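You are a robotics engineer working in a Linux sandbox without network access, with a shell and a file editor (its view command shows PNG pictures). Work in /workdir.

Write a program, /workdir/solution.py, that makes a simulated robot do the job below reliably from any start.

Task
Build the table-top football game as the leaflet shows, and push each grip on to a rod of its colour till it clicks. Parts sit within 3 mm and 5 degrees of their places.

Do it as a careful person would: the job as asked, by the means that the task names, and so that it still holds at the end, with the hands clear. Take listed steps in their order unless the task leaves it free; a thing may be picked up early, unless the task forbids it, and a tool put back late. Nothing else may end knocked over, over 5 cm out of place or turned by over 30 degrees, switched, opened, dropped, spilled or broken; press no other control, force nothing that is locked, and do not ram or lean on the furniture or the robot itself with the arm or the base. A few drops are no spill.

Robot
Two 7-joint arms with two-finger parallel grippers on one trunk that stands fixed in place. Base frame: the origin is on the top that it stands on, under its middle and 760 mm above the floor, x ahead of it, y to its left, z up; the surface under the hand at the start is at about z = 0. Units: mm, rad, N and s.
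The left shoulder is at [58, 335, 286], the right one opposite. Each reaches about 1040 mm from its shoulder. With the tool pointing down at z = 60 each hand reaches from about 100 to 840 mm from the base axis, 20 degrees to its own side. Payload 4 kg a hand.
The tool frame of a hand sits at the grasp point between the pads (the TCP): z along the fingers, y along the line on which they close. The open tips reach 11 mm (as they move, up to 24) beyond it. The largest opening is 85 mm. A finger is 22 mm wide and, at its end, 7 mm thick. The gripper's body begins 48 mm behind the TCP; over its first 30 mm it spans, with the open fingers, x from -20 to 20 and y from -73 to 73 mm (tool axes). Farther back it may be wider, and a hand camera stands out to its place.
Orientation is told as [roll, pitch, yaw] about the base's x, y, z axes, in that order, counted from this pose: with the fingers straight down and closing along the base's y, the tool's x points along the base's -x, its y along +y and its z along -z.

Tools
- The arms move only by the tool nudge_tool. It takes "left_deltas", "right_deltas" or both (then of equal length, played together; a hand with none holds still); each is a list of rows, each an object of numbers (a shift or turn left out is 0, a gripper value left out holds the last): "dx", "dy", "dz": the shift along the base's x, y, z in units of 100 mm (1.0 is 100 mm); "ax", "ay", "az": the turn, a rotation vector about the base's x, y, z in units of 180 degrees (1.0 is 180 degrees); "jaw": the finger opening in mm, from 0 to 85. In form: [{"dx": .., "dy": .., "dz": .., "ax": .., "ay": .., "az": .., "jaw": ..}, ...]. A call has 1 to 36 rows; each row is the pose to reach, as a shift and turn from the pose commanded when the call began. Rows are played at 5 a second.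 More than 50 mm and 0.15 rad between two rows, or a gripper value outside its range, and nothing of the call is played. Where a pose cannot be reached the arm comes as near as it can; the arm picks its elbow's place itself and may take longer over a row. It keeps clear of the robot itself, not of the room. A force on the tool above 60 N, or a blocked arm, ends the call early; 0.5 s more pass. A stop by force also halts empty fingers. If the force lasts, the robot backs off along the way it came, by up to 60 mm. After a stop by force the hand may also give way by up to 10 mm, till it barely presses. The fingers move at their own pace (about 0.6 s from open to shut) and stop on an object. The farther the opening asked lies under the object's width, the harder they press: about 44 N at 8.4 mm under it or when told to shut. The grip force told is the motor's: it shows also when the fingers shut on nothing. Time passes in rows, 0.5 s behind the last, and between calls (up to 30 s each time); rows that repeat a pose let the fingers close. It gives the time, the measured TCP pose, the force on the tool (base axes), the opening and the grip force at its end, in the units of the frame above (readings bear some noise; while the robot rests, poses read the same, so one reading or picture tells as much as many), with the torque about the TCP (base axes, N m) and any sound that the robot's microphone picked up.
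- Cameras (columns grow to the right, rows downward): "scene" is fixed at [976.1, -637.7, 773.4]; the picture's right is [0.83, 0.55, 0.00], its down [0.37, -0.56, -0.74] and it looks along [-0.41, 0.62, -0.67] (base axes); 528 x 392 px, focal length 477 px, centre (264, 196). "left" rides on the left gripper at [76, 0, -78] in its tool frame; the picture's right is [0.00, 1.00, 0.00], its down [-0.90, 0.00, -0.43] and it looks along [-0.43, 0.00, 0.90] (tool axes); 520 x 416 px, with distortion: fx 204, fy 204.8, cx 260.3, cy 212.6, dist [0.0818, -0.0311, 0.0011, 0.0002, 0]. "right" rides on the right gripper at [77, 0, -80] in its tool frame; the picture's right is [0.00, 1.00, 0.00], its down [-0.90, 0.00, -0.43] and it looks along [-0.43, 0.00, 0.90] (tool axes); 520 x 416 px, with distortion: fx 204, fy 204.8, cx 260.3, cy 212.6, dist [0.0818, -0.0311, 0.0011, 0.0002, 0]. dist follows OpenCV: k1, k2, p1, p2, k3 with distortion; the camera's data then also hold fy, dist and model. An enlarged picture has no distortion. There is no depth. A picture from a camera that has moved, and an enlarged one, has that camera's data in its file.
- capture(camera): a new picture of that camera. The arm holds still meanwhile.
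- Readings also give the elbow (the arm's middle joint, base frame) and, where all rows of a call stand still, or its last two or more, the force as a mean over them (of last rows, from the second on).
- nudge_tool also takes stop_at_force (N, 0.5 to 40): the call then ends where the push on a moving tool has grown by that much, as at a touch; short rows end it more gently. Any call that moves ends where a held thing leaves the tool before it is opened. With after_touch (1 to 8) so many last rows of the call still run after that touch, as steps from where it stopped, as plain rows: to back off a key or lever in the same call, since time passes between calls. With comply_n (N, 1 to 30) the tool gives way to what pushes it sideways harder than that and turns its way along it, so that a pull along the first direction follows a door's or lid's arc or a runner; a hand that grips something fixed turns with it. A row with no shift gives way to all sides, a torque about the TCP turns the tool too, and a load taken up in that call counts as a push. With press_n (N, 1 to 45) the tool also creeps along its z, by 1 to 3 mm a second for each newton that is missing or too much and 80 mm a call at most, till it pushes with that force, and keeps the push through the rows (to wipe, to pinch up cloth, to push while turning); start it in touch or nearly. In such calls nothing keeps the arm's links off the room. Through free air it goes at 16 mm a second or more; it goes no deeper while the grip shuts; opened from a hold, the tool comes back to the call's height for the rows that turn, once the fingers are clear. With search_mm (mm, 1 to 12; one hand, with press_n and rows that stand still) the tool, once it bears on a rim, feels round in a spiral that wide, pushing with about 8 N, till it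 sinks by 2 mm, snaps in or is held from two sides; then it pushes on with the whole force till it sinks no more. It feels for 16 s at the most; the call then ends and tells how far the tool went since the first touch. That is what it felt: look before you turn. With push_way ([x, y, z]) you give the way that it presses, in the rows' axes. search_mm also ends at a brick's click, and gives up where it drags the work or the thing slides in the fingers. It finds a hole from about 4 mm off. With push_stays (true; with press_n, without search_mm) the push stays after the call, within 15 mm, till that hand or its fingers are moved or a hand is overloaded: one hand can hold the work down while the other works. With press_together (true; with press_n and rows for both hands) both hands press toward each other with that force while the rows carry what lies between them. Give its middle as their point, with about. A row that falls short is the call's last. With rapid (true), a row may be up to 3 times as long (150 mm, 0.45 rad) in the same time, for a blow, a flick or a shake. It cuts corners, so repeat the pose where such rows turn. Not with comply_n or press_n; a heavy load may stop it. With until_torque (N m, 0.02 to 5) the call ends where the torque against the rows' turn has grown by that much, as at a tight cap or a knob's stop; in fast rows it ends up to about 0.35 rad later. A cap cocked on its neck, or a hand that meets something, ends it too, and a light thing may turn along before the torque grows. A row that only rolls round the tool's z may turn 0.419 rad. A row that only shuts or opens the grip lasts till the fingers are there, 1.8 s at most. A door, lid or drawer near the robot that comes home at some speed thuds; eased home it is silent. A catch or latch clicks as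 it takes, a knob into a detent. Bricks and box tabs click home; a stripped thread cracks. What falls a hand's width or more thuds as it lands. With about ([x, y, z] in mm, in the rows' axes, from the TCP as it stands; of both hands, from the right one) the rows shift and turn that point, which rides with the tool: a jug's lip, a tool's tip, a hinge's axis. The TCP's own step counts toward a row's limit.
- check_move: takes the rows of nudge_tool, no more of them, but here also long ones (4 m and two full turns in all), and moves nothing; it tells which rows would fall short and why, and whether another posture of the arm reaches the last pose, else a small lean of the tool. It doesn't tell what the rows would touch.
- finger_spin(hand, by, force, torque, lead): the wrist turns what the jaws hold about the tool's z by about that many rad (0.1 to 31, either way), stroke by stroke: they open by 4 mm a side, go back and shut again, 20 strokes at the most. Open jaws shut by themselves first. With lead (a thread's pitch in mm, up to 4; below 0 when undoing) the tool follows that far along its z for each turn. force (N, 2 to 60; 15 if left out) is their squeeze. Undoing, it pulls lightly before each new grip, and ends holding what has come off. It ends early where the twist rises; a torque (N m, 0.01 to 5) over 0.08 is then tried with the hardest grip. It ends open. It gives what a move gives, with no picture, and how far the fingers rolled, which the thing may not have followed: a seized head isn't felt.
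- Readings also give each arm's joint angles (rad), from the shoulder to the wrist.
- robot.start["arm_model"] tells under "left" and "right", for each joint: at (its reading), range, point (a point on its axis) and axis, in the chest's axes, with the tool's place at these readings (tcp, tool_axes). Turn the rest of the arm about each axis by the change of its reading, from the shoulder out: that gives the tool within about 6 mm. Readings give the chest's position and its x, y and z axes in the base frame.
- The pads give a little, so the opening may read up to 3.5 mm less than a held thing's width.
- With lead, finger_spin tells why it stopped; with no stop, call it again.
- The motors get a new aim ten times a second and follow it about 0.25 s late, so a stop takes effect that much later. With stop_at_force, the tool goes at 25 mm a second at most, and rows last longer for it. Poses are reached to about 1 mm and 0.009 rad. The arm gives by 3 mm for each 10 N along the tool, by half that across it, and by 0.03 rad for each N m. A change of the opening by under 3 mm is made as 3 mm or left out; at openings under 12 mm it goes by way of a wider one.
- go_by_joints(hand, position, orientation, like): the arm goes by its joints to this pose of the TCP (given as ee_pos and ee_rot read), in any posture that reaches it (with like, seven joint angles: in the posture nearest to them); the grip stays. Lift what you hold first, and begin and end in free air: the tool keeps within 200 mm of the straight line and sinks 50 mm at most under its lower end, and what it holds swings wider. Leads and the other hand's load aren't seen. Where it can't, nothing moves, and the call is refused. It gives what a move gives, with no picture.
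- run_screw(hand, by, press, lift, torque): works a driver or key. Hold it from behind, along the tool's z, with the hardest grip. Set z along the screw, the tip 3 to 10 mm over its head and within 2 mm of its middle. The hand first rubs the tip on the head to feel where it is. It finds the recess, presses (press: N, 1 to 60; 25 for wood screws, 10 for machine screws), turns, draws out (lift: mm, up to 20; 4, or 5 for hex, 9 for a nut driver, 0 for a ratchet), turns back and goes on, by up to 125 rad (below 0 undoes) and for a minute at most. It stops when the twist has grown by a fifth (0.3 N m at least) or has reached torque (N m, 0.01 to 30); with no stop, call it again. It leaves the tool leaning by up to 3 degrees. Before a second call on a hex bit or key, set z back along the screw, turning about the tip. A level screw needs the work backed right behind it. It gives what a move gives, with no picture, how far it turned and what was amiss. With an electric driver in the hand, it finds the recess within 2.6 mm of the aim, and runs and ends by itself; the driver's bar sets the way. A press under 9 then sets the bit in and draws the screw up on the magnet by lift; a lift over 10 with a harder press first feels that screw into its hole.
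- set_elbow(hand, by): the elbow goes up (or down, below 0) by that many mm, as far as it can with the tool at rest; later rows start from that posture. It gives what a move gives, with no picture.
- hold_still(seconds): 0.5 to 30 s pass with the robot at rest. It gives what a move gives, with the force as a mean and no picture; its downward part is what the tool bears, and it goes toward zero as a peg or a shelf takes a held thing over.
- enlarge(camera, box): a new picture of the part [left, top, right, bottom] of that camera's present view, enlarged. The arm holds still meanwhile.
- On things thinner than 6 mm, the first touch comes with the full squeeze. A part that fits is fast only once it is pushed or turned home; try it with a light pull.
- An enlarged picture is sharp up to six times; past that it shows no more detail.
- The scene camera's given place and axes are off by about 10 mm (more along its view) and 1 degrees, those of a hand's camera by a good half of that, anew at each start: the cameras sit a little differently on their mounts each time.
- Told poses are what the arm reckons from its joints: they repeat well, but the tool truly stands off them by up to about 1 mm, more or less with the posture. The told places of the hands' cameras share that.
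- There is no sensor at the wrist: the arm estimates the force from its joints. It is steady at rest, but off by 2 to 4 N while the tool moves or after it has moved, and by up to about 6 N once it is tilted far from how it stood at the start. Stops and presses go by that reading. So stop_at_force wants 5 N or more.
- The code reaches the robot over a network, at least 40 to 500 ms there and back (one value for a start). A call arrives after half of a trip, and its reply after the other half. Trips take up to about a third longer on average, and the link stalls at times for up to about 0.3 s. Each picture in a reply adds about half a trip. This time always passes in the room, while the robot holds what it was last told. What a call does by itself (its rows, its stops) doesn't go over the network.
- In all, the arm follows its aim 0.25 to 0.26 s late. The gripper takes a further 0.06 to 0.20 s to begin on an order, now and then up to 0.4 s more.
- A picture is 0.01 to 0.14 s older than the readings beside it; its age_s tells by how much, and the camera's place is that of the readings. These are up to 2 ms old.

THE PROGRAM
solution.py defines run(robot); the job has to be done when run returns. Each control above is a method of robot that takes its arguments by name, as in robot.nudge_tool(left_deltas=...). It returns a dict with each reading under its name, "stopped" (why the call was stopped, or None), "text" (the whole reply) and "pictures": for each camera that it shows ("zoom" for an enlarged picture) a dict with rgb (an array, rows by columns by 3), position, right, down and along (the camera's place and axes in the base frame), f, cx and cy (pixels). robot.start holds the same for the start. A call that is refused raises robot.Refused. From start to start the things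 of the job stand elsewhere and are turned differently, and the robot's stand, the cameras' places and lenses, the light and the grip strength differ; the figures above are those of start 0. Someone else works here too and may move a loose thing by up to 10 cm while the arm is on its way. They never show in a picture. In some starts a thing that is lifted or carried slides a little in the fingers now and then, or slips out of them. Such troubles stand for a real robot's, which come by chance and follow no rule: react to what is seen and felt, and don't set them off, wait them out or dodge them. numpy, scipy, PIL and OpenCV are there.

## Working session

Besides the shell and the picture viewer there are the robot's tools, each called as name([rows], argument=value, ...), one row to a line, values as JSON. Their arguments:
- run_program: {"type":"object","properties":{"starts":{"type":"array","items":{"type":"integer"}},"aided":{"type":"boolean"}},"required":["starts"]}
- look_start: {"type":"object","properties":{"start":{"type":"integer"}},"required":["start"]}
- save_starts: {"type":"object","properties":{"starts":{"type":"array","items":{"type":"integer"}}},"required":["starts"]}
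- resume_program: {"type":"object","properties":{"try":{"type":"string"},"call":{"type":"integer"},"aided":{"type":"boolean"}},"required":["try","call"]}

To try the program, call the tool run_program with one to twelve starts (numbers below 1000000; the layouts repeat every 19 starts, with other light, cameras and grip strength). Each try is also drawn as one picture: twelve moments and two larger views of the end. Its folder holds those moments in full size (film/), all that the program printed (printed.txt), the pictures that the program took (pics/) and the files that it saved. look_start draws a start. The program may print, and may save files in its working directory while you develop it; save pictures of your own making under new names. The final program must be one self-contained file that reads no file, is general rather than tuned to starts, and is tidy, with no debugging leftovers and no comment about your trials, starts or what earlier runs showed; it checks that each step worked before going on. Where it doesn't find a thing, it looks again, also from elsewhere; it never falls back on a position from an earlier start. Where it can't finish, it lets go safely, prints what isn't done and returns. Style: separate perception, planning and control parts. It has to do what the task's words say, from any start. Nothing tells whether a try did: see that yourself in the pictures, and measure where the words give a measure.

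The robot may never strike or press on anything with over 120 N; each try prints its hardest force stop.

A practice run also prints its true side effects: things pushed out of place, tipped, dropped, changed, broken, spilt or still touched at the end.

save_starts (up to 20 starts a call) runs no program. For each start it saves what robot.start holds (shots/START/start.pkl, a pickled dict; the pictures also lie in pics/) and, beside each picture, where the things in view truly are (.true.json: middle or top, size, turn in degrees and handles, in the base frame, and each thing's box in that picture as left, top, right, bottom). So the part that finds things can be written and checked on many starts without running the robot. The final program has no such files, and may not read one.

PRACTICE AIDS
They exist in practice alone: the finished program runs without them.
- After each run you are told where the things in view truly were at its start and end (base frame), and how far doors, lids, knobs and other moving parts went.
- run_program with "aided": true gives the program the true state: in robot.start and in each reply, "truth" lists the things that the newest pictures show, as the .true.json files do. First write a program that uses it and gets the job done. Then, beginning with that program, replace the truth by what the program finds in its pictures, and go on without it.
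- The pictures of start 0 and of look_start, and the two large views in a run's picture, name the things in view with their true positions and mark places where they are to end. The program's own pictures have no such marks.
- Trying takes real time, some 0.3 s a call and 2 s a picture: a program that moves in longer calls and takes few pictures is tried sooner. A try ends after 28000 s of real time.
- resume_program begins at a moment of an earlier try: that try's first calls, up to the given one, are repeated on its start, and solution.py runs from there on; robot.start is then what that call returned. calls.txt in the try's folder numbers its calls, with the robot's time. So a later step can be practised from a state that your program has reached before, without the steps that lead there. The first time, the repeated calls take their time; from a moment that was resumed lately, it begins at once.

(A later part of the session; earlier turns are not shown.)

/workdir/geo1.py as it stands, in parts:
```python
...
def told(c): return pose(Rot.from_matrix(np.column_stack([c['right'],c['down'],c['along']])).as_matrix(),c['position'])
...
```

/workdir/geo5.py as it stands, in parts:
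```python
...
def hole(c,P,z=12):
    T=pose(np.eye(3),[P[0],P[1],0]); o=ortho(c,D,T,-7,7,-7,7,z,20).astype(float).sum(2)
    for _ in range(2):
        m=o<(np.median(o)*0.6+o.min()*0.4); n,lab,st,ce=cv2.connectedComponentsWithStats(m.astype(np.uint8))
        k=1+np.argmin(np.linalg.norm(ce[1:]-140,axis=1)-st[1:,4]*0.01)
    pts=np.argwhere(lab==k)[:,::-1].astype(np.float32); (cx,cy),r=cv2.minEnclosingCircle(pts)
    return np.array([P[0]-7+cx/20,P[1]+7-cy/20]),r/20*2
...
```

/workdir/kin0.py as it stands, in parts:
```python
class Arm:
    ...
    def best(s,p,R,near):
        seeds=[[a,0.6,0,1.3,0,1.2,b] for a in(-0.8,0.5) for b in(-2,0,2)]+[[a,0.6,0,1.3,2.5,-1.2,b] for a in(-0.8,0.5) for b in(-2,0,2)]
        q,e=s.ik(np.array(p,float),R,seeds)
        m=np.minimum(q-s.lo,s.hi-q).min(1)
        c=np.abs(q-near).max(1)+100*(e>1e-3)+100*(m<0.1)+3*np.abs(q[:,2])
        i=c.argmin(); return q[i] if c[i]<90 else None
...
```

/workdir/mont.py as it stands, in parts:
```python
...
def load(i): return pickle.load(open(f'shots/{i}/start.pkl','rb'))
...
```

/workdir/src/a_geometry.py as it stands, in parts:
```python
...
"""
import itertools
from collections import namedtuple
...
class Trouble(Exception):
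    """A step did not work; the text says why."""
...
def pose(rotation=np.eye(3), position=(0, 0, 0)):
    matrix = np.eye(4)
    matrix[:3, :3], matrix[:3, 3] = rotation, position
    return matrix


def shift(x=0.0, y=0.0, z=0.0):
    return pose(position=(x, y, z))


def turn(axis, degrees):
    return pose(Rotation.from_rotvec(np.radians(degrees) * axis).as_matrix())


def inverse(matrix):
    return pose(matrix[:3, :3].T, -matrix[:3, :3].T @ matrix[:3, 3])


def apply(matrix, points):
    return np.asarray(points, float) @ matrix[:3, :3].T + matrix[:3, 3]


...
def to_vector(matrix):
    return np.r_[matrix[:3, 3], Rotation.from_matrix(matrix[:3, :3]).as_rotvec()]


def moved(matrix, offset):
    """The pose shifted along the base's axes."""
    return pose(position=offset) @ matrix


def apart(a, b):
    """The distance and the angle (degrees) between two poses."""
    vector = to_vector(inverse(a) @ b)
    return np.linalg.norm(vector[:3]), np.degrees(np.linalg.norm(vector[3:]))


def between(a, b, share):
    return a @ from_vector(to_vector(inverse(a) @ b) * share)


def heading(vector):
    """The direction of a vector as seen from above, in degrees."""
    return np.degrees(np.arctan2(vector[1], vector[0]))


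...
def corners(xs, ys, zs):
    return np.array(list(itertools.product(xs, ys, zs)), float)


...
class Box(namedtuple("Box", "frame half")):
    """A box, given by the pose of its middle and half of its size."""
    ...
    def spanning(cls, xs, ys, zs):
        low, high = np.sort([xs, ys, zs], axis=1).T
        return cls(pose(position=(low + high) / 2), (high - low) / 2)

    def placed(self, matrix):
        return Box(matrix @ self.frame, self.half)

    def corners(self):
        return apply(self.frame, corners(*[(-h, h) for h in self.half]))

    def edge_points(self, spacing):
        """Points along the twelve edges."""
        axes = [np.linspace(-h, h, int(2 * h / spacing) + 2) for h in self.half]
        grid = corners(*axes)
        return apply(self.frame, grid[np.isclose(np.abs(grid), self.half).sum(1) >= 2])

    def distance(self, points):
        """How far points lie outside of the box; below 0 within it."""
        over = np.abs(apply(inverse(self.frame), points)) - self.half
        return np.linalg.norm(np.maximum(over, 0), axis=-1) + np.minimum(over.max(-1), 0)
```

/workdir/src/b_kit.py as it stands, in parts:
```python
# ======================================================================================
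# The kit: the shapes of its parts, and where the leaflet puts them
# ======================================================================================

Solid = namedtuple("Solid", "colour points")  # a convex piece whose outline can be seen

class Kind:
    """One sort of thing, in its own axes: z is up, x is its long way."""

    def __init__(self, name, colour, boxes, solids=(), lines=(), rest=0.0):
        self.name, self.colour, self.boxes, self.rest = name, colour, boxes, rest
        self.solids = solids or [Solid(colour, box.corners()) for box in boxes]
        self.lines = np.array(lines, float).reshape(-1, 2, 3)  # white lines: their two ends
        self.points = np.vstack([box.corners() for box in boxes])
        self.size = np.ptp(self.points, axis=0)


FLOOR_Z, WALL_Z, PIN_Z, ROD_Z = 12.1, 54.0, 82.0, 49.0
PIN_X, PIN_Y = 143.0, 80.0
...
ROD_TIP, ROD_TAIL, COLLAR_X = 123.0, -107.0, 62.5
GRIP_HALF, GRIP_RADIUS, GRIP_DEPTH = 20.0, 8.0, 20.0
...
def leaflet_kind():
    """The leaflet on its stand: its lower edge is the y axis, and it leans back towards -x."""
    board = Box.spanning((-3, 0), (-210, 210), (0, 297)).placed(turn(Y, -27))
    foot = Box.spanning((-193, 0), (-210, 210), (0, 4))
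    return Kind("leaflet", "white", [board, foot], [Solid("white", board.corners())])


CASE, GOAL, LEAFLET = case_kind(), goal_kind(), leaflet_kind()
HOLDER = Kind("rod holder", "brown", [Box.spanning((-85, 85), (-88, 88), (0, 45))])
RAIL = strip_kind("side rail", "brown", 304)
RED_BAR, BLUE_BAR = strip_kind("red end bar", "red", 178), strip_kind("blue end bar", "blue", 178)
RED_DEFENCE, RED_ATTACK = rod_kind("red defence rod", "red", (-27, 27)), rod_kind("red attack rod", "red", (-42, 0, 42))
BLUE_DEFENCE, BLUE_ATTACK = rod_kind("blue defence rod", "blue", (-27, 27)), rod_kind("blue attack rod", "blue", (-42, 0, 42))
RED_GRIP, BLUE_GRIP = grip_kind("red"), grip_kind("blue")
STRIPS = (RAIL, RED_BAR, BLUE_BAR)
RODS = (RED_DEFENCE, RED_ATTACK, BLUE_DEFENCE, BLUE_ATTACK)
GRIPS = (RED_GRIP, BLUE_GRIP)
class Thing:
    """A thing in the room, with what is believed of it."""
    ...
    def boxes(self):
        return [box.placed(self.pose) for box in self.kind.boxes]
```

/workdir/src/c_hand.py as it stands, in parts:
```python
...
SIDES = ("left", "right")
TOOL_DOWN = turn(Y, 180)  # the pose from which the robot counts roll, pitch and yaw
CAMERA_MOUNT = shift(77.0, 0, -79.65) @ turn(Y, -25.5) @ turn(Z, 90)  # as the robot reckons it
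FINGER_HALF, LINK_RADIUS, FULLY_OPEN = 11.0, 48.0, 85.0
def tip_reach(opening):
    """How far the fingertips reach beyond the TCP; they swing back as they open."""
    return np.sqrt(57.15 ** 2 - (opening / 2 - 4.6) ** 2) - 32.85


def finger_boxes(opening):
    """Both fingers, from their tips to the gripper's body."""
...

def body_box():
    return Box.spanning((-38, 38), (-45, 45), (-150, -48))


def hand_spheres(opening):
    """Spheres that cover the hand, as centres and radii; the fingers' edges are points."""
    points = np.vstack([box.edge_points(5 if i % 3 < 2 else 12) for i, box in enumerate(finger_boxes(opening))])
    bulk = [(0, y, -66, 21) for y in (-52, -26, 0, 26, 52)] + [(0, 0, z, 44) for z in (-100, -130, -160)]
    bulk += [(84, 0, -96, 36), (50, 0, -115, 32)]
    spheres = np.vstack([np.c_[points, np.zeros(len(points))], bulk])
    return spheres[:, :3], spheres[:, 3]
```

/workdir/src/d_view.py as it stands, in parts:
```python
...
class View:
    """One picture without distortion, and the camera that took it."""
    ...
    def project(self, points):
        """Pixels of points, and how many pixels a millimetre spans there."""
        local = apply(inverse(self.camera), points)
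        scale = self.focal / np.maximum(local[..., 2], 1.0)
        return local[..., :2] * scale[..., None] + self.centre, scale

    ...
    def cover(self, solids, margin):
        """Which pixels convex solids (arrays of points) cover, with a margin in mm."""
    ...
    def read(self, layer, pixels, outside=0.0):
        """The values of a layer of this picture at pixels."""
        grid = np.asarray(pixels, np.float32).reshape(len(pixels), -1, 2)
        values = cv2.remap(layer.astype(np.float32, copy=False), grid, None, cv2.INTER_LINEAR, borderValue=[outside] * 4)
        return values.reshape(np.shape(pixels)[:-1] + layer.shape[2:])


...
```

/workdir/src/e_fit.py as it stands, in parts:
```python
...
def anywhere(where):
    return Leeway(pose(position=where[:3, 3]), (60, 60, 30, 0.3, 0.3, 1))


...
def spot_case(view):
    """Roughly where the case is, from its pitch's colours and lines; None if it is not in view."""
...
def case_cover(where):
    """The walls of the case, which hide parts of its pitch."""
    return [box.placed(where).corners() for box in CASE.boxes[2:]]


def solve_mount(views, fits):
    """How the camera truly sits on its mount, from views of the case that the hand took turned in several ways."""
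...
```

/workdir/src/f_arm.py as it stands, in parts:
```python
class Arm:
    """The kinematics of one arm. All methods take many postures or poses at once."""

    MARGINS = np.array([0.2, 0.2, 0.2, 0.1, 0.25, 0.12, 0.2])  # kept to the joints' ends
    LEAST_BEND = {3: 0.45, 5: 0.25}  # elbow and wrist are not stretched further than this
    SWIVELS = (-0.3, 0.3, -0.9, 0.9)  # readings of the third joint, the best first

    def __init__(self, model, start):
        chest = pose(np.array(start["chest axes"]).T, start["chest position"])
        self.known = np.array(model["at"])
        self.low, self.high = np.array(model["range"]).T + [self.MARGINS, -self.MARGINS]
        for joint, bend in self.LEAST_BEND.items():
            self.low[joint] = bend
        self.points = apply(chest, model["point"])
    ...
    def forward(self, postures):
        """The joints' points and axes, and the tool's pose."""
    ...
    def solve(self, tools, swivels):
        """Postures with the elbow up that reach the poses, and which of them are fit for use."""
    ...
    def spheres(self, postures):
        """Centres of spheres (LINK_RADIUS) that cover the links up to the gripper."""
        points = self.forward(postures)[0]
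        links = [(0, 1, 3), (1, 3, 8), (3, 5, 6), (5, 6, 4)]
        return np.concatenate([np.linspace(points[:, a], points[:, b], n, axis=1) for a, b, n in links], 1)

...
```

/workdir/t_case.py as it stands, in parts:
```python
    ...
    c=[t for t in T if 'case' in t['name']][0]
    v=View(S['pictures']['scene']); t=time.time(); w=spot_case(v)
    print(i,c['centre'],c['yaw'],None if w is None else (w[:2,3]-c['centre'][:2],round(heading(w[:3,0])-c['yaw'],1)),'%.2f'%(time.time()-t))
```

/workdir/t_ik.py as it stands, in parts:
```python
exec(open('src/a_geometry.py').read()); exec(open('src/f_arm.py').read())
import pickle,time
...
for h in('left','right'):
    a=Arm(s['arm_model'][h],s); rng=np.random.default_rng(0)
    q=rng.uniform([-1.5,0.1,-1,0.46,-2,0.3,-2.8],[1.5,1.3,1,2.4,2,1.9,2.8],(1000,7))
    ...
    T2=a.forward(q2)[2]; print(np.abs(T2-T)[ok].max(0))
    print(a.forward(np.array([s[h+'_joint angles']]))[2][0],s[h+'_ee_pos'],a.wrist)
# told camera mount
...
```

```bash
cd /workdir && python3 - <<'E'
s=open('src/b_kit.py').read()
s=s.replace('''    def __init__(self, name, colour, boxes, solids=(), lines=(), rest=0.0):
        self.name, self.colour, self.boxes, self.rest = name, colour, boxes, rest
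''','''    def __init__(self, name, colour, boxes, solids=(), lines=(), rest=0.0, margin=1.5):
        self.name, self.colour, self.boxes = name, colour, boxes
        self.rest, self.margin = rest, margin  # the origin's height at rest; the berth that the hands give it
''')
s=s.replace('''        self.size = np.ptp(self.points, axis=0)
''','''        self.hull = Box.spanning(*zip(self.points.min(0), self.points.max(0)))
        self.size = 2 * self.hull.half
''')
s=s.replace('''[board, foot], [Solid("white", board.corners())])''','''[board, foot], [Solid("white", board.corners())], margin=12)''')
s=s.replace('''HOLDER = Kind("rod holder", "brown", [Box.spanning((-85, 85), (-88, 88), (0, 45))])
''','''HOLDER = Kind("rod holder", "brown", [Box.spanning(xs, (-88, 88), (0, top)) for xs, top in
                                      (((-85, 85), 6), ((-85, -75), 45), ((75, 85), 45))], margin=4)
STAND = Kind("robot's stand", "white", [Box.spanning((-65, 65), (-65, 65), (0, 350))], margin=15)
''')
open('src/b_kit.py','w').write(s)
s=open('src/f_arm.py').read()
s='''# ======================================================================================
# Planning
# ======================================================================================

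'''+s
open('src/f_arm.py','w').write(s)
s=open('src/c_hand.py').read()
s=s.replace('''def body_box():
    return Box.spanning((-38, 38), (-45, 45), (-150, -48))
''','''def hand_solids(opening):
    """What the hand's own camera sees of it."""
    return [box.corners() for box in finger_boxes(opening) + [Box.spanning((-20, 20), (-73, 73), (-70, -48))]]
''')
open('src/c_hand.py','w').write(s)
E
cat > src/g_grasps.py <<'E'
# ---- Grasps and seats ------------------------------------------------------------------

Grasp = namedtuple("Grasp", "tool width opening cost")  # the tool's pose in the thing's axes
LEANS = (0, -12, 12, -24, 24, -35, 35, -45, -55)  # about the fingers' closing line; above 0 lowers the camera


def pinches(spot, facing, lowest, width, spare, cost=0.0, leans=LEANS):
    """Grasps from above about a spot, with the camera facing that way and no fingertip below lowest."""
    grasps = []
    for lean in leans:
        sine, cosine = np.sin(np.radians(lean)), np.cos(np.radians(lean))
        inset = (spot[2] - lowest - FINGER_HALF * abs(sine)) / cosine
        aside = np.sign(lean) * np.clip(6 - inset, 0, 6)  # a shallow hold is at the tip's lower corner
        tool = shift(*spot) @ turn(Z, facing + 180) @ turn(Y, -lean) @ TOOL_DOWN @ shift(-aside, 0, inset - tip_reach(width))
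        grasps += [Grasp(tool, width, width + gap, cost + 0.05 * (spare[0] - gap)) for gap in spare]
    return grasps


def goal_grasps():
    """By the sides behind the ribs, or else from front to back across the roof."""
    grasps = []
    for facing in (0, 180):
        for lean in LEANS[:7]:
            sides = (pinches((x, 0, 11), facing, -4, 55, (16, 10), leans=[lean]) for x in np.arange(9, 24.0))
            ribs = Box.spanning((-17, 3.5), (-40, 40), (-21, 22))
            grasps += next((pair for pair in sides if ribs.distance(apply(pair[0].tool, hand_spheres(57)[0])).min() > 0), [])
        grasps += pinches((0, 0, 17), facing + 90, 3.5, 33.8, (16, 10), cost=0.8)
    return grasps


def strip_grasps(kind):
    """Across the width, so near an end that the camera sees its hole."""
    reach = 60 if kind is RAIL else 0
    return [grasp for end, facing in ((1, 0), (-1, 180)) for grasp in pinches((end * reach, 0, 0), facing, -4, 16, (14, 9, 6))]


def rod_grasps(kind):
    """By the chest of a man near the middle."""
    men = [x for x in kind.men if abs(x) < 30]
    return [grasp for x in men for facing in (0, 180) for grasp in pinches((x, 0, 6), facing, -9, 12, (14,), abs(x - 5) / 100)]


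def grip_grasps():
    """Across the grip, with the camera on the side of its hole."""
    return pinches((4, 0, 0), 180, -6, 16, (16, 10, 6))


def tail_grasps():
    """On the short end of a rod that lies in the case, with the camera away from the case."""
    grasps = [grasp for x in (3, -1) for grasp in pinches((ROD_TAIL + x, 0, 0), 180, -12, 6, (20,), cost=(3 - x) / 10)]
    return [grasp._replace(tool=turn(X, roll) @ grasp.tool) for grasp in grasps for roll in ROLLS]


ROLLS = (0, -12, 12, -24, 24, -36, 36, -48, 48)  # about a rod
GRASPS = {GOAL: goal_grasps(), **{kind: strip_grasps(kind) for kind in STRIPS},
          **{kind: rod_grasps(kind) for kind in RODS}, **{kind: grip_grasps() for kind in GRIPS}}

Seat = namedtuple("Seat", "kind pose depth")  # in the case's axes; depth is how far the part goes down into it
SEATS = (
    Seat(GOAL, turn(Z, 180) @ shift(152.95, 0, FLOOR_Z + 20.5), WALL_Z - FLOOR_Z),
    Seat(GOAL, shift(152.95, 0, FLOOR_Z + 20.5), WALL_Z - FLOOR_Z),
    Seat(RED_DEFENCE, shift(-90, 0, ROD_Z) @ turn(Z, -90), 8),
    Seat(RED_ATTACK, shift(30, 0, ROD_Z) @ turn(Z, -90), 8),
    Seat(BLUE_ATTACK, shift(-30, 0, ROD_Z) @ turn(Z, 90), 8),
    Seat(BLUE_DEFENCE, shift(90, 0, ROD_Z) @ turn(Z, 90), 8),
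    Seat(RAIL, shift(0, -PIN_Y, WALL_Z + 6), PIN_Z - WALL_Z),
    Seat(RAIL, shift(0, PIN_Y, WALL_Z + 6), PIN_Z - WALL_Z),
    Seat(BLUE_BAR, shift(PIN_X, 0, WALL_Z + 18) @ turn(Z, 90), PIN_Z - WALL_Z - 12),
    Seat(RED_BAR, shift(-PIN_X, 0, WALL_Z + 18) @ turn(Z, 90), PIN_Z - WALL_Z - 12),
)
GRIP_ON_ROD = shift(ROD_TIP + GRIP_HALF - GRIP_DEPTH)


def equal_poses(kind, where):
    """The poses in which a thing of this kind looks and fits the same."""
    if kind in STRIPS:
        return [where, where @ turn(Z, 180)]
    return [where @ turn(X, roll) for roll in ROLLS] if kind in GRIPS else [where]


E
cat > src/h_planner.py <<'E'
# ---- The planner -----------------------------------------------------------------------

Station = namedtuple("Station", "tool posture")
Load = namedtuple("Load", "thing held")  # a thing in the fingers, and its pose in the tool's axes
Carry = namedtuple("Carry", "side thing grasp seat cost")
STAND_OFF = shift(z=-95)  # from a grasp to the place from which the hand looks at it


def hover_height(kind):
    """How far above its seat a part is brought before it is set down."""
    return 60 if kind is GOAL else 70 if kind in RODS else 45


class Planner:
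    """Chooses hands, grasps, viewpoints and ways that the arms can reach and that touch nothing."""

    def __init__(self, start):
        self.arms = {side: Arm(start["arm_model"][side], start) for side in SIDES}
        self.stands = [Thing(STAND, shift(*arm.points[0, :2])) for arm in self.arms.values()]
        self.stands += [Thing(STAND, shift(z=z)) for z in (0, 350, 700)]
        self.things = []
        self.ceiling = 0.0  # while the table is not known, the hands stay above this height

    def reach(self, side, groups):
        """For groups of tool poses: a posture for each pose, and a cost that is infinite out of reach."""
        groups = np.asarray(groups)
        arm, (count, size) = self.arms[side], groups.shape[:2]
        costs, postures = np.full(count, np.inf), np.zeros((count, size, 7))
        wrists = groups[..., :3, :3] @ arm.wrist + groups[..., :3, 3]
        near = (np.linalg.norm(wrists - arm.shoulder, axis=-1) < arm.LENGTH).all(1)
        for rank, swivel in enumerate(arm.SWIVELS if near.any() else ()):
            found, usable = (value.reshape(near.sum(), size, -1) for value in arm.solve(groups[near].reshape(-1, 4, 4), swivel))
            cost = 0.15 * rank + 3 * np.maximum(0.25 - arm.slack(found).min(1), 0)
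            cost[~usable.all((1, 2)) | (np.ptp(found, axis=1).max(1) > 1.5)] = np.inf
            better = cost < costs[near]
            rows = np.flatnonzero(near)[better]
            costs[rows], postures[rows] = cost[better], found[better]
        lean = np.degrees(np.arccos(np.clip(-groups[:, 0, 2, 2], -1, 1)))
        return postures, costs + lean / 60 + (lean / 35) ** 2

    def station(self, side, tool):
        postures, costs = self.reach(side, [[tool]])
        if not np.isfinite(costs[0]):
            raise Trouble(f"the {side} hand cannot reach {tool[:3, 3].round()}")
        return Station(tool, postures[0, 0])

    def bulk(self, side, tools, postures):
        """Spheres that cover an arm and its hand: centres for each pose, and radii."""
        centres, radii = hand_spheres(FULLY_OPEN)
        centres, radii = np.vstack([centres[radii > 0], [[0, -25, -15], [0, 25, -15]]]), np.r_[radii[radii > 0], 36, 36]
        links = self.arms[side].spheres(postures)
        return np.concatenate([links, spread(tools, centres)], 1), np.r_[np.full(links.shape[1], LINK_RADIUS), radii]

    def gaps(self, side, tools, postures, opening, ignore=(), load=None, other=None):
        """For each pose, the least room that is left round the arm, the hand and its load."""
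        tools, (centres, radii) = np.asarray(tools), hand_spheres(opening)
        things = [thing for thing in self.things if thing not in ignore and (load is None or thing is not load.thing)]
        if load is not None:
            points = apply(load.held, np.vstack([box.edge_points(8) for box in load.thing.kind.boxes]))
            centres, radii = np.vstack([centres, points]), np.r_[radii, np.zeros(len(points))]
        hand, links = spread(tools, centres), self.arms[side].spheres(postures)
        room = np.minimum(room_left(hand, radii, things + self.stands), room_left(links, np.full(links.shape[1], LINK_RADIUS + 15), things))
        room = np.minimum(room, (hand[..., 2] - radii).min(1) - self.ceiling - 1.2)
        if other is not None:
            theirs, their_radii = self.bulk(opposite(side), other.tool[None], other.posture[None])
            own, own_radii = self.bulk(side, tools, postures)
            own, own_radii = np.concatenate([own, hand[:, ::12]], 1), np.r_[own_radii, radii[::12]]
            between_arms = np.linalg.norm(own[:, :, None] - theirs, axis=-1) - own_radii[:, None] - their_radii
            room = np.minimum(room, between_arms.min((1, 2)) - 8)
        return room

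    def route(self, side, start, goal, opening, load=None, other=None):
        """Tool poses along a low, clear way between two stations; None if there is none."""
        arm, ends = self.arms[side], np.array([start.tool[:3, 3], goal.tool[:3, 3]])
        first = arm.solve(start.tool[None], start.posture[2])[0][0]
        for height, slant in itertools.product((0, 130, 170, 220, 280, 340, 400, 460), (0.0, 0.3)):
            shares = np.array([0, slant, 1 - slant, 1])
            marks = ends[0] + shares[:, None] * (ends[1] - ends[0])
            marks[1:3, 2] = np.maximum(marks[1:3, 2], height)
            effort = np.maximum(np.linalg.norm(np.diff(marks, axis=0), axis=1) / 14, np.diff(shares) * np.abs(goal.posture - first).max() / 0.06)
            steps = np.concatenate([leg + np.arange(n) / n for leg, n in enumerate(np.ceil(effort).astype(int)) if n] + [[3]])
            blend = first + np.interp(steps, range(4), shares)[:, None] * (goal.posture - first)
            tools = arm.forward(blend)[2]
            tools[:, :3, 3] = np.column_stack([np.interp(steps, range(4), column) for column in marks.T])
            tools[0], tools[-1] = start.tool, goal.tool
            postures = arm.solve(tools, blend[:, 2])[0]
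            misses = np.linalg.norm(arm.forward(postures)[2][:, :3, 3] - tools[:, :3, 3], axis=1)
            slack = arm.slack(postures)
            if misses.max() > 3 or slack.min() < min(slack[0], 0) - 0.08 or np.abs(np.diff(postures, axis=0)).max(initial=0) > 0.4:
                continue
            room = self.gaps(side, tools, postures, opening, load=load, other=other)
            gone = [np.linalg.norm(tools[:, :3, 3] - end, axis=1) for end in ends]
            if np.all(room >= np.minimum(22, np.minimum(room[0] + 0.3 * gone[0], room[-1] + 0.3 * gone[1])) - 3):
                return list(tools)
        return None

    def viewpoints(self, side, target, distance, posture, opening=FULLY_OPEN):
        """Stations from which the hand's camera faces a point: the steepest and nearest first."""
        slants = [(0, 0)] + list(itertools.product((14, 27, 39, 50, 60), range(0, 360, 45)))
        cameras = [shift(*target) @ turn(Z, way) @ turn(Y, 180 - slant) @ turn(Z, spin) @ shift(z=-distance)
                   for slant, way in slants for spin in range(0, 360, 30)]
        tools = np.array(cameras) @ inverse(CAMERA_MOUNT)
        postures, costs = self.reach(side, tools[:, None])
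        costs += np.repeat([slant / 12 for slant, _ in slants], 12) + 0.3 * np.abs(postures[:, 0] - posture).max(1)
        for index in cheapest(costs):
            if self.gaps(side, tools[index][None], postures[index], opening)[0] > 25:
                yield Station(tools[index], postures[index, 0])

    def is_clear(self, side, tools, postures, opening, ignore=(), other=None):
        """Whether the hand can go straight from the first of the poses to each of the others."""
        shares = (0.06, 0.15, 0.3, 0.6, 1.0)
        path = [tools[0]] + [between(tools[0], tool, share) for tool in tools[1:] for share in shares]
        bends = [postures[0]] + [postures[0] + (posture - postures[0]) * share for posture in postures[1:] for share in shares]
        return self.gaps(side, path, np.array(bends), opening, ignore, other=other).min() > 0

    def carries(self, thing, seats, sides=SIDES, grasps=None):
        """Ways to take a thing and bring it to one of some poses, the easiest first."""
        grasps, rise = grasps or GRASPS[thing.kind], (0, 0, hover_height(thing.kind))
        options = []
        for side in sides:
            poses = np.array([[[tool, tool @ STAND_OFF, moved(tool, rise)] for tool in (where @ grasp.tool for grasp in grasps)]
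                              for where in [thing.pose] + list(seats)])
            postures, costs = self.reach(side, poses.reshape(-1, 3, 4, 4))
            postures, costs = postures.reshape(*poses.shape[:3], 7), costs.reshape(poses.shape[:2])
            costs = 0.6 * costs[0] + costs[1:] + [grasp.cost for grasp in grasps]
            costs += 0.15 * np.abs(postures[1:, :, 0] - postures[0, :, 0]).max(-1)
            options += [(costs[s, g], side, g, s, poses[[0, s + 1], g], postures[[0, s + 1], g]) for s, g in np.argwhere(np.isfinite(costs))]
        can_take = {}
        for cost, side, g, s, tools, postures in sorted(options, key=lambda option: option[0]):
            grasp = grasps[g]
            if (side, g) not in can_take:
                can_take[side, g] = self.is_clear(side, tools[0], postures[0], grasp.opening, [thing])
            if can_take[side, g] and self.is_clear(side, tools[1], postures[1], grasp.width + RELEASE, [thing]):
                yield Carry(side, thing, grasp, seats[s], cost)

    def braces(self, side, rod, other):
        """Grasps (cost, grasp) by which a hand can hold a rod's short end while the other hand is at a station."""
        grasps = tail_grasps()
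        tools = np.array([[rod.pose @ grasp.tool, rod.pose @ grasp.tool @ STAND_OFF] for grasp in grasps])
        postures, costs = self.reach(side, tools)
        costs += [grasp.cost for grasp in grasps]
        for index in cheapest(costs):
            if self.is_clear(side, tools[index], postures[index], grasps[index].opening, [rod], other):
                yield costs[index], grasps[index]

    def rest(self, side):
        """Where an idle hand waits."""
        way = 70 if side == "left" else -70
        return self.station(side, shift(*self.arms[side].shoulder[:2], 380) @ turn(Z, way) @ shift(320) @ turn(Z, 180 - 1.3 * way) @ TOOL_DOWN)


RELEASE = 8.0  # how far the fingers open to let a thing go


def opposite(side):
    return SIDES[1 - SIDES.index(side)]


def cheapest(costs):
    return np.argsort(costs)[:np.isfinite(costs).sum()]


def spread(poses, points):
    """The same points in each of many poses."""
    return points @ poses[:, :3, :3].transpose(0, 2, 1) + poses[:, None, :3, 3]


def room_left(centres, radii, things):
    """For each row of spheres, how far the nearest one stays outside the margins of the things."""
    room, radii = np.full(centres.shape[:2], 60.0), np.broadcast_to(radii, centres.shape[:2])
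    for thing in things:
        near = thing.kind.hull.placed(thing.pose).distance(centres) - radii < 40
        for box in thing.boxes() if near.any() else ():
            room[near] = np.minimum(room[near], box.distance(centres[near]) - radii[near] - thing.kind.margin)
    return room.min(1)


E
sed -i 's/    SWIVELS = /    LENGTH = 790.0  # from the shoulder to the wrist, at the most\n    SWIVELS = /' src/f_arm.py
python3 - <<'E'
s=open('/workdir/src/c_hand.py').read()
s=s.replace('def hand_spheres','@functools.lru_cache(maxsize=None)\ndef hand_spheres')
open('/workdir/src/c_hand.py','w').write(s)
s=open('/workdir/src/a_geometry.py').read()
s=s.replace('import itertools','import functools\nimport itertools')
open('/workdir/src/a_geometry.py','w').write(s)
E
cat > devtruth.py <<'E'
def truth_pose(t):
    """(kind, pose) in my frames from a truth entry (upright things only)"""
    n=t['name']; c=np.array(t['centre'],float); yaw=t['yaw']
    if 'case' in n: return CASE,shift(c[0],c[1],0)@turn(Z,yaw)
    if 'leaflet' in n: return LEAFLET,shift(c[0],c[1],0)@turn(Z,yaw-90)@shift(96.5)
    if 'holder' in n: return HOLDER,shift(c[0],c[1],0)@turn(Z,yaw-90)
    for k in RODS:
        if k.name==n: return k,shift(*c)@turn(Z,yaw-90)@shift(-8,0,8)
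    for k in GRIPS:
        if k.name==n: return k,shift(*c)@turn(Z,yaw-90)
    for k in STRIPS+(GOAL,):
        if k.name==n: return k,shift(*c)@turn(Z,yaw)
    return None,None
E
cat > t_plan.py <<'E'
import glob,pickle,time,json,sys
for f in sorted(glob.glob('src/[a-h]*.py')): exec(open(f).read())
exec(open('devtruth.py').read())
np.set_printoptions(precision=2,suppress=True,linewidth=200)
def layout(i):
    T={}
    for f in glob.glob(f'shots/{i}/pics/*.true.json'):
        for t in json.load(open(f))['things']: T[(t['name'],tuple(t['centre']))]=t
    return [Thing(*truth_pose(t)) for t in T.values() if truth_pose(t)[0]]
def lean(T): return int(round(np.degrees(np.arccos(np.clip(-T[2,2],-1,1)))))
if __name__=='__main__':
  for i in map(int,sys.argv[1:]):
    S=pickle.load(open(f'shots/{i}/start.pkl','rb')); P=Planner(S); P.things=layout(i)
    case=[t for t in P.things if t.kind is CASE][0]; done=[]; out=[]; t0=time.time()
    print(i,len(P.things),[k.name for k in (LEAFLET,HOLDER) if not any(t.kind is k for t in P.things)],end=' ')
    for seat in SEATS:
        W=case.pose@seat.pose
        opts=[c for t in P.things if t.kind is seat.kind and t not in done for c in itertools.islice(P.carries(t,equal_poses(t.kind,W)),1)]
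        if not opts:
            out.append(seat.kind.name+' NONE'); ts=[t for t in P.things if t.kind is seat.kind and t not in done]
            if ts: ts[0].pose=W; done.append(ts[0])
            continue
        c=min(opts,key=lambda c:c.cost); a=c.thing.pose@c.grasp.tool; b=c.seat@c.grasp.tool; up=(0,0,hover_height(seat.kind))
        r=P.route(c.side,P.station(c.side,moved(a,up)),P.station(c.side,moved(b,up)),c.grasp.width,Load(c.thing,inverse(c.grasp.tool)),P.rest(opposite(c.side)))
        out.append(f'{c.side[0]}{lean(a)}/{lean(b)}w{c.grasp.width:.0f}+{c.grasp.opening-c.grasp.width:.0f}h{max(x[2,3] for x in r) if r else -1:.0f}')
        c.thing.pose=c.seat; done.append(c.thing)
    for rod in [t for k in RODS for t in P.things if t.kind is k]:
        kind=RED_GRIP if rod.kind.colour=='red' else BLUE_GRIP; best=None
        for t in [t for t in P.things if t.kind is kind and t not in done]:
          for side in SIDES:
            for c in itertools.islice(P.carries(t,equal_poses(kind,rod.pose@GRIP_ON_ROD),[side]),12):
                st=P.station(c.side,c.seat@c.grasp.tool); b=next(P.braces(opposite(c.side),rod,st),None)
                if b:
                    if best is None or c.cost+b[0]<best[0]: best=(c.cost+b[0],c,b[1])
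                    break
        if best is None: out.append('grip NONE'); continue
        _,c,b=best; out.append(f'{c.side[0]}{lean(c.thing.pose@c.grasp.tool)}/{lean(c.seat@c.grasp.tool)}b{lean(rod.pose@b.tool)}'); c.thing.pose=c.seat; done.append(c.thing)
    print(' '.join(out),'%.0fs'%(time.time()-t0),flush=True)
E
python3 t_plan.py 0 4 7 13
```

```text
0 16 ['leaflet'] l0/0w55+16h170 l0/0w55+16h130 r0/0w12+14h134 r0/0w12+14h170 r0/0w12+14h170 r0/0w12+14h170 l0/0w16+14h130 l12/12w16+14h170 l0/0w16+14h137 l0/0w16+14h137 r0/0b12 r0/12b0 r0/0b17 l0/0b0 21s
4 16 ['rod holder'] goal NONE l24/24w34+16h130 r0/0w12+14h-1 r0/0w12+14h-1 r12/12w12+14h-1 r0/0w12+14h-1 side rail NONE side rail NONE l45/45w16+14h142 l45/45w16+14h170 r0/0b17 grip NONE grip NONE grip NONE 21s
7 16 ['rod holder'] l12/12w55+16h170 l0/0w55+16h130 r0/0w12+14h134 r0/0w12+14h170 r0/0w12+14h170 r12/12w12+14h170 l12/12w16+14h170 l0/0w16+14h130 l0/0w16+14h137 l12/12w16+14h140 grip NONE grip NONE grip NONE l0/12b12 29s
13 16 ['leaflet'] l0/0w55+16h170 r0/0w55+16h130 r0/0w12+14h400 r12/12w12+14h170 r12/12w12+14h170 r12/12w12+14h-1 r0/0w16+14h130 r0/0w16+14h130 r35/35w16+14h143 r12/12w16+14h140 r0/12b12 grip NONE l45/55b12 grip NONE 7s
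```

```bash
cd /workdir && cat > t_dbg.py <<'E'
__name__='x'; exec(open('t_plan.py').read())
i=int(sys.argv[1]); S=pickle.load(open(f'shots/{i}/start.pkl','rb')); P=Planner(S); P.things=layout(i)
for t in P.things: print(t.kind.name,t.pose[:3,3],round(heading(t.pose[:3,0])))
case=[t for t in P.things if t.kind is CASE][0]
for s in SIDES: st=P.rest(s); print(s,st.tool[:3,3],st.posture)
E
python3 t_dbg.py 4; python3 t_dbg.py 7
```

```text
case [ 495. -389.    0.] 45
red defence rod [ 179.78 -566.97   42.  ] -39
blue attack rod [ 234.22 -494.03   42.  ] 141
red attack rod [ 151.78 -601.97   42.  ] -39
blue defence rod [ 205.22 -529.03   42.  ] 141
goal [584.  -3.  21.] 45
side rail [ 693. -258.    6.] 132
red end bar [ 776. -200.    6.] 126
goal [652.  30.  21.] 52
side rail [ 689. -195.    6.] 135
blue end bar [ 828. -152.    6.] 140
red grip [ 597. -528.    8.] -53
blue grip [ 270. -436.    8.] 135
red grip [ 535. -572.    8.] -65
blue grip [ 396. -311.    8.] 168
leaflet [ 375.03 -238.42    0.  ] -46
left [172.81 634.99 380.  ] [-1.51  0.04 -0.3   1.59  0.01  1.52  1.57]
right [ 168.88 -635.91  380.  ] [-1.52  0.04 -0.3   1.59  0.01  1.52  1.59]
case [625.  25.   0.] 90
red defence rod [ 658.06 -332.03   42.  ] -7
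blue attack rod [ 663.94 -241.97   42.  ] 173
red attack rod [ 653.06 -377.03   42.  ] -7
blue defence rod [ 658.94 -286.97   42.  ] 173
goal [495. 352.  21.] 89
side rail [599. 252.   6.] 178
red end bar [702. 344.   6.] -179
goal [479. 433.  21.] 120
side rail [638. 302.   6.] -177
blue end bar [728. 425.   6.] 158
red grip [770. -92.   8.] 30
blue grip [ 380. -131.    8.] -157
red grip [ 791. -163.    8.] -38
blue grip [474. -62.   8.] -177
leaflet [426.49 119.68   0.  ] 1
left [166.11 635.02 380.  ] [-1.53  0.03 -0.3   1.6   0.01  1.52  1.6 ]
right [ 168.58 -635.98  380.  ] [-1.52  0.04 -0.3   1.59  0.01  1.52  1.59]
```

```bash
cd /workdir && cat > t_ov.py <<'E'
__name__='x'; exec(open('t_plan.py').read())
ims=[]
for i in (5,8,13,14):
    S=pickle.load(open(f'shots/{i}/start.pkl','rb')); P=Planner(S); v=View(S['pictures']['scene'])
    k=2; im=cv2.resize(S['pictures']['scene']['rgb'][:,:,::-1],None,fx=k,fy=k,interpolation=cv2.INTER_CUBIC)
    for s in SIDES:
        q=np.array([S[s+'_joint angles']]); T=P.arms[s].forward(q)[2]
        c,r=P.bulk(s,T,q); px,sc=v.project(c[0])
        for p,rr in zip(px,r*sc): cv2.circle(im,tuple(int(x) for x in p*k),int(rr*k),(0,255,255),1)
    for t in P.stands:
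        for p in v.project(t.boxes()[0].edge_points(15))[0]: cv2.circle(im,tuple(int(x) for x in p*k),1,(0,0,255),1)
    ims.append(im[:560,:760])
cv2.imwrite('v/a.png',np.vstack([np.hstack(ims[:2]),np.hstack(ims[2:])]))
E
python3 t_ov.py
```

```text
(no output)
```

View /workdir/v/a.png

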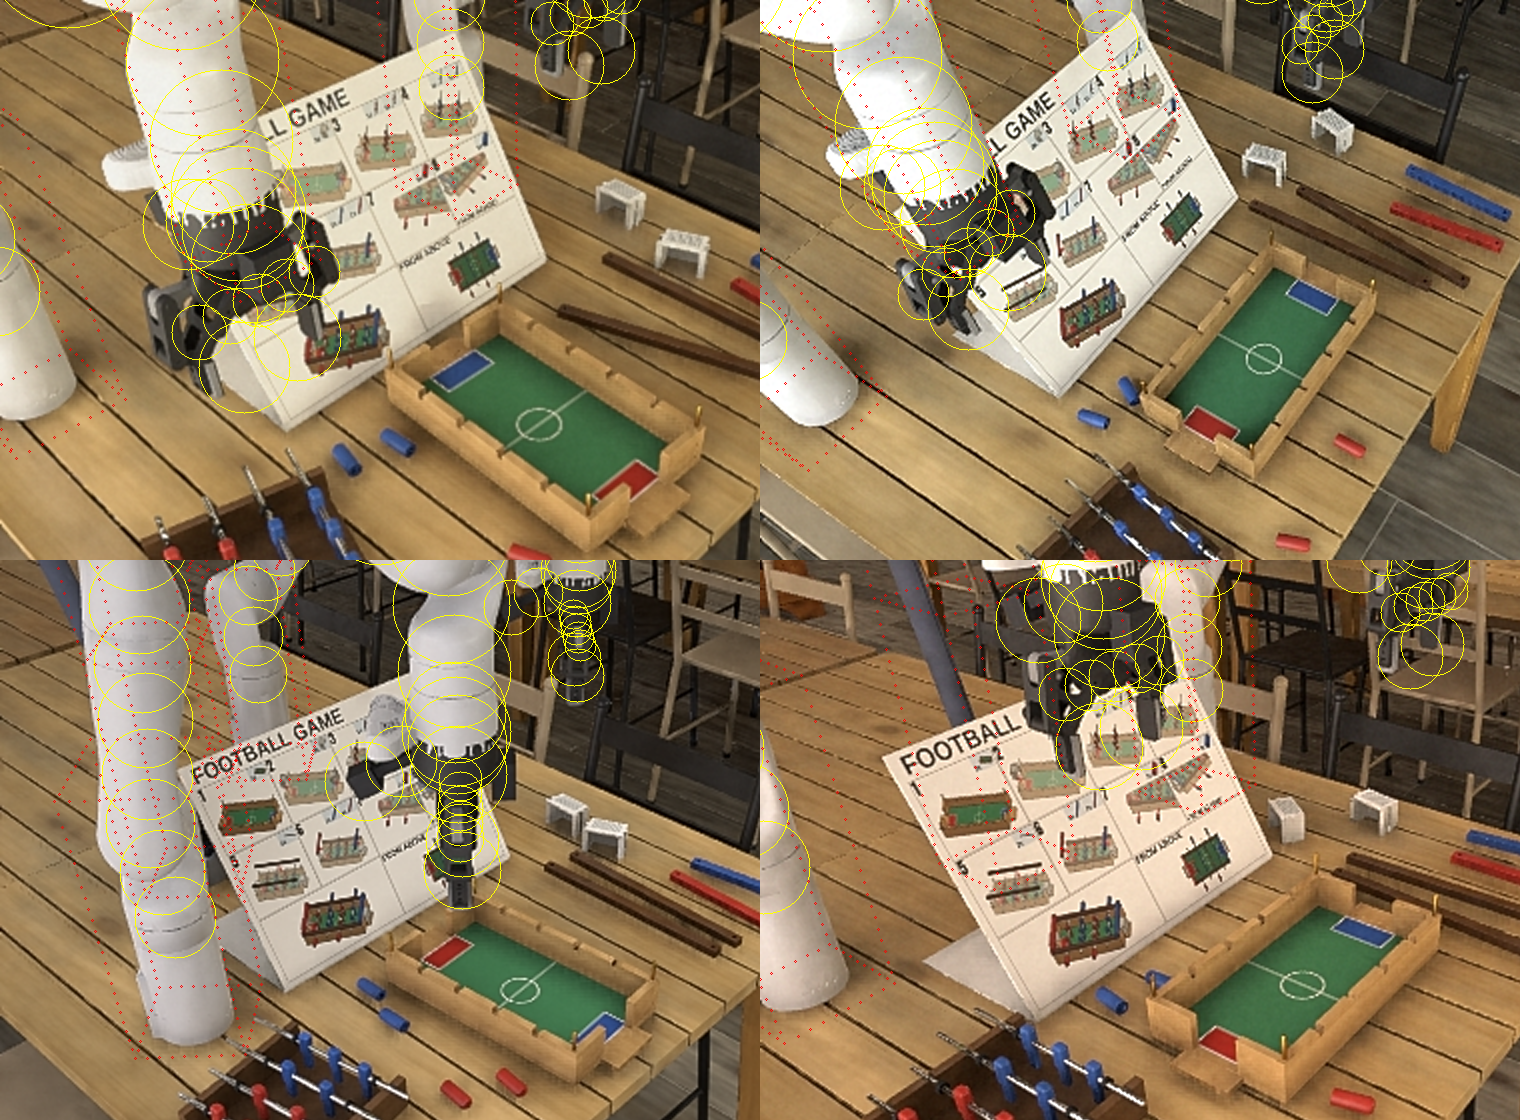

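```bash
cd /workdir && cat > src/i_control.py <<'E'
# ======================================================================================
# Control
# ======================================================================================

class Link:
    """The line to the robot, with its latest readings."""

    def __init__(self, robot):
        self.robot, self.readings = robot, robot.start

    def call(self, name, **arguments):
        try:
            reply = getattr(self.robot, name)(**arguments)
        except self.robot.Refused as refusal:
            raise Trouble(f"the robot refused {name}: {refusal}") from refusal
        self.readings = {**self.readings, **reply}
        return reply


class Hand:
    """One arm with its fingers and its camera."""

    FAST, SLOW = (42.0, 7.0), (12.0, 3.0)  # mm and degrees for each row

    def __init__(self, link, side):
        self.link, self.side = link, side
        self.lens = {key: link.readings["pictures"][side][key] for key in ("f", "cx", "cy")}
        self.frame = np.array(link.readings["pictures"][side]["rgb"].shape[1::-1])
        self.tool = self.sensed()  # the best knowledge of the tool's pose
        self.correction = None  # from the camera's told pose to its true one, once that is measured
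        self.load = None

    def read(self, name):
        return np.array(self.link.readings[f"{self.side}_{name}"], float)

    def sensed(self):
        return pose(Rotation.from_euler("xyz", self.read("ee_rot")).as_matrix(), self.read("ee_pos")) @ TOOL_DOWN

    def station(self):
        return Station(self.tool, self.read("joint angles"))

    def opening(self):
        return int(np.clip(self.read("width").round(), 0, FULLY_OPEN))

    def play(self, poses, jaw=None, **options):
        """Plays poses as rows, and gives the last reply."""
        for first in range(0, len(poses), 24):
            rows = []
            for where in poses[first:first + 24]:
                spin = Rotation.from_matrix(where[:3, :3] @ self.tool[:3, :3].T).as_rotvec() / np.pi
                rows.append(dict(zip(("dx", "dy", "dz", "ax", "ay", "az"), map(float, np.r_[(where - self.tool)[:3, 3] / 100, spin]))))
                rows[-1].update({} if jaw is None else {"jaw": float(jaw)})
            reply = self.link.call("nudge_tool", **{self.side + "_deltas": rows}, **options)
            distance, angle = apart(self.sensed(), where)
            arrived = not reply["stopped"] and distance < 3 and angle < 1.2
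            self.tool = where if arrived else self.sensed()
            if reply["stopped"] or distance > 25:
                break
        return reply

    def follow(self, path, pace=FAST, jaw=None):
        """Goes along a path, starting and ending gently."""
        path = [self.tool] + list(path)
        marks = np.r_[0, np.cumsum([max(np.divide(apart(a, b), pace)) + 1e-6 for a, b in zip(path, path[1:])])]
        count = int(marks[-1]) + 3
        steps = np.minimum(np.minimum(np.arange(1, count + 1), np.arange(count, 0, -1)) * 0.35, 1)
        shares = np.interp(np.cumsum(steps) / steps.sum() * marks[-1], marks, range(len(path)))
        legs = np.minimum(shares.astype(int), len(path) - 2)
        reply = self.play([between(path[leg], path[leg + 1], share - leg) for leg, share in zip(legs, shares)], jaw)
        distance, angle = apart(self.tool, path[-1])
        if reply["stopped"] or distance > 6 or angle > 3:
            raise Trouble(f"the {self.side} hand did not get to {path[-1][:3, 3].round()}: {reply['stopped'] or 'out of reach'}")

    def feel_to(self, goal, force=9.0, step=5.0, **options):
        """Goes straight to a pose, but stops at a touch; tells whether it got there."""
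        count = int(max(np.divide(apart(self.tool, goal), (step, 2.0)))) + 1
        reply = self.play([between(self.tool, goal, (row + 1) / count) for row in range(count)], stop_at_force=force, **options)
        return not reply["stopped"] and apart(self.tool, goal)[0] < 3

    def set_fingers(self, opening):
        self.play([self.tool], jaw=np.clip(opening, 0, FULLY_OPEN))

    def go_by_joints(self, station):
        angles = Rotation.from_matrix((station.tool @ TOOL_DOWN)[:3, :3]).as_euler("xyz")
        self.link.call("go_by_joints", hand=self.side, position=station.tool[:3, 3].tolist(),
                       orientation=angles.tolist(), like=station.posture.tolist())
        self.tool = self.sensed()

    def look(self, points=None, margin=12.0):
        """A view that is enlarged just so far that it holds the points; without points, the widest view."""
        correction = np.eye(4) if self.correction is None else self.correction
        low, high = np.zeros(2), self.frame
        if points is not None:
            local = apply(inverse(self.tool @ CAMERA_MOUNT @ correction), points)
            scale = self.lens["f"] / np.maximum(local[:, 2:], 20)
            pixels = local[:, :2] * scale + (self.lens["cx"], self.lens["cy"])
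            low, high = np.clip([(pixels - margin * scale).min(0), (pixels + margin * scale).max(0)], 0, self.frame)
        half = self.frame * np.clip(((high - low) / self.frame).max(), 1 / 6, 1) / 2
        middle = np.clip((low + high) / 2, half, self.frame - half)
        reply = self.link.call("enlarge", camera=self.side, box=[int(round(edge)) for edge in np.r_[middle - half, middle + half]])
        view = View(reply["pictures"]["zoom"], correction)
        self.tool = view.told @ inverse(CAMERA_MOUNT)
        view.hidden = view.cover([apply(self.tool, solid) for solid in hand_solids(self.opening())], 4 if self.correction is None else 0.5)
        return view


E
cat > dev_rec.py <<'E'


# ---- development only: recording ----
import pickle as _pickle, traceback as _tb
np.set_printoptions(precision=2, suppress=True, linewidth=220)
class Recorder:
    def __init__(s, robot):
        s._r = robot; s.start = robot.start; s.Refused = robot.Refused; s.log = []; s.meta = {}; s.truth = {}; s.note(robot.start)
    def note(s, reply):
        s.newest = reply.get('truth') or getattr(s, 'newest', [])
    def __getattr__(s, name):
        def call(**kw):
            try: reply = getattr(s._r, name)(**kw)
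            except s.Refused as e:
                s.log.append((name, kw, str(e))); print('   REFUSED', name, e); raise
            slim = dict(reply)
            if slim.get('pictures'):
                slim['pictures'] = {k: {**p, 'rgb': cv2.imencode('.png', np.ascontiguousarray(p['rgb']))[1].tobytes()} for k, p in slim['pictures'].items()}
            s.log.append((name, kw, slim)); s.note(reply)
            extra = [l for l in reply['text'].split('\n') if l.strip() and not l.startswith(('time', 'left_', 'right_', 'chest', 'truth', 'Pic', 'pic'))]
            if reply['stopped'] or (extra and name not in ('enlarge', 'capture')): print('   [%d %s]' % (len(s.log), name), reply['stopped'], '|', ' / '.join(extra)[:300])
            return reply
        return call
    def save(s):
        if not getattr(s._r, 'replay', False): _pickle.dump(dict(start=s.start, log=s.log, meta=s.meta), open('rec.pkl', 'wb'))
E
cat > dev_survey.py <<'E'
def run(robot):
    R = Recorder(robot)
    try: explore(R)
    except Exception: _tb.print_exc(); print(_tb.format_exc())
    R.save()
def explore(R):
    link = Link(R); P = Planner(R.start); H = {s: Hand(link, s) for s in SIDES}
    def travel(h, st):
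        path = P.route(h.side, h.station(), st, h.opening(), None, H[opposite(h.side)].station())
        if path is None: print('no route'); h.go_by_joints(st)
        else: h.follow(path)
        d = h.read('joint angles') - st.posture
        if np.abs(d).max() > 0.3: print('   posture off', h.side, d, h.read('joint angles'))
    def look(h, tag, pts=None, m=12):
        v = h.look(pts, m); R.meta[len(R.log)] = dict(tag=tag, side=h.side, opening=h.opening(), correction=h.correction); return v
    for h in H.values(): h.follow([moved(h.tool, (0, 0, max(0, 370 - h.tool[2, 3])))])
    P.ceiling = 290
    for h in H.values(): travel(h, P.rest(h.side))
    scene = View(link.call('capture', camera='scene')['pictures']['scene']); R.meta[len(R.log)] = dict(tag='scene')
    case = spot_case(scene)
    truth = {}
    def gather():
        for t in R.newest: truth[t['name'], tuple(t['centre'])] = t
    gather()
    for h in H.values():
        views, fits = [], []
        while len(views) < 4:
            st = next((s for s in P.viewpoints(h.side, case[:3, 3], 430, h.station().posture)
                       if all(apart(s.tool, v.told @ inverse(CAMERA_MOUNT))[1] > 65 for v in views)), None)
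            if st is None: print('no more viewpoints'); break
            travel(h, st); v = look(h, 'calib', apply(case, CASE.points), 30); gather()
            w = spot_case(v); f = fit(v, CASE, w, anywhere(w), case_cover(w), (8, 4, 2, 1, 0.8))
            print(h.side, st.tool[:3, 3], 'slant %.0f' % np.degrees(np.arccos(-v.told[2, 2])), f.pose[:3, 3], 'support %.2f seen %.2f' % (f.support, f.seen))
            views.append(v); fits.append(f); case = shift(*f.pose[:2, 3]) @ turn(Z, heading(f.pose[:3, 0]))
        h.correction, case, e = solve_mount(views, fits)
        print(h.side, 'mount', to_vector(h.correction) * [1, 1, 1, 1e3, 1e3, 1e3], 'case', case[:3, 3], heading(case[:3, 0]), 'e', e)
        R.meta[h.side + '_case'] = case
        out = turn(Z, 0 if case[1, 3] > -150 else -45)
        for off in [(0, 0), (-230, 0)] + ([(-130, 320), (100, 320)] if h.side == 'left' else [(-100, -300), (100, -250)]):
            target = case[:3, 3] + apply(out, (*off, 0))
            st = next(P.viewpoints(h.side, target, 430, h.station().posture), None)
            if st is None: print('no viewpoint', off); continue
            travel(h, st); look(h, 'wide'); gather(); look(h, 'survey', target[None], 210); gather()
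        travel(h, P.rest(h.side))
    R.meta['truth'] = list(truth.values()); print(len(truth), 'things')
    if abs(case[0, 3] - 575) < 5 and abs(case[1, 3] - 25) < 5 and EXTRA:
        L, Rt = H['left'], H['right']
        for yaw, jaw in ((180, 85), (90, 85), (90, 16), (270, 16), (180, 16)):
            travel(L, P.station('left', shift(600, 100, 330) @ turn(Z, yaw) @ TOOL_DOWN)); L.set_fingers(jaw); look(L, 'self'); look(L, 'fingers', apply(L.tool, [(0, 0, 0)]), 30)
            if yaw == 180 and jaw == 85:
                cam = shift(600, -330, 440) @ turn(X, -90) @ turn(Z, 0)
                st = min((P.reach('right', [[cam @ turn(Z, a) @ inverse(CAMERA_MOUNT)]]) + (a,) for a in range(0, 360, 90)), key=lambda r: r[1][0])
                print(st); travel(Rt, Station(cam @ turn(Z, st[2]) @ inverse(CAMERA_MOUNT), st[0][0, 0]))
            look(Rt, 'other', apply(L.tool, [(0, 0, 20), (0, 0, -230)]), 40); R.meta[len(R.log)]['other'] = L.tool
            look(Rt, 'other', apply(L.tool, [(0, 0, -25)]), 60); R.meta[len(R.log)]['other'] = L.tool
EXTRA = True
E
cat > build.sh <<'E'
#!/bin/bash
# build.sh [dev files...]
cd /workdir; cat src/[a-z]_*.py "$@" > solution.py; python3 -m py_compile solution.py && wc -l solution.py
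E
chmod +x build.sh; ./build.sh dev_rec.py dev_survey.py
```

```text
1102 solution.py
```

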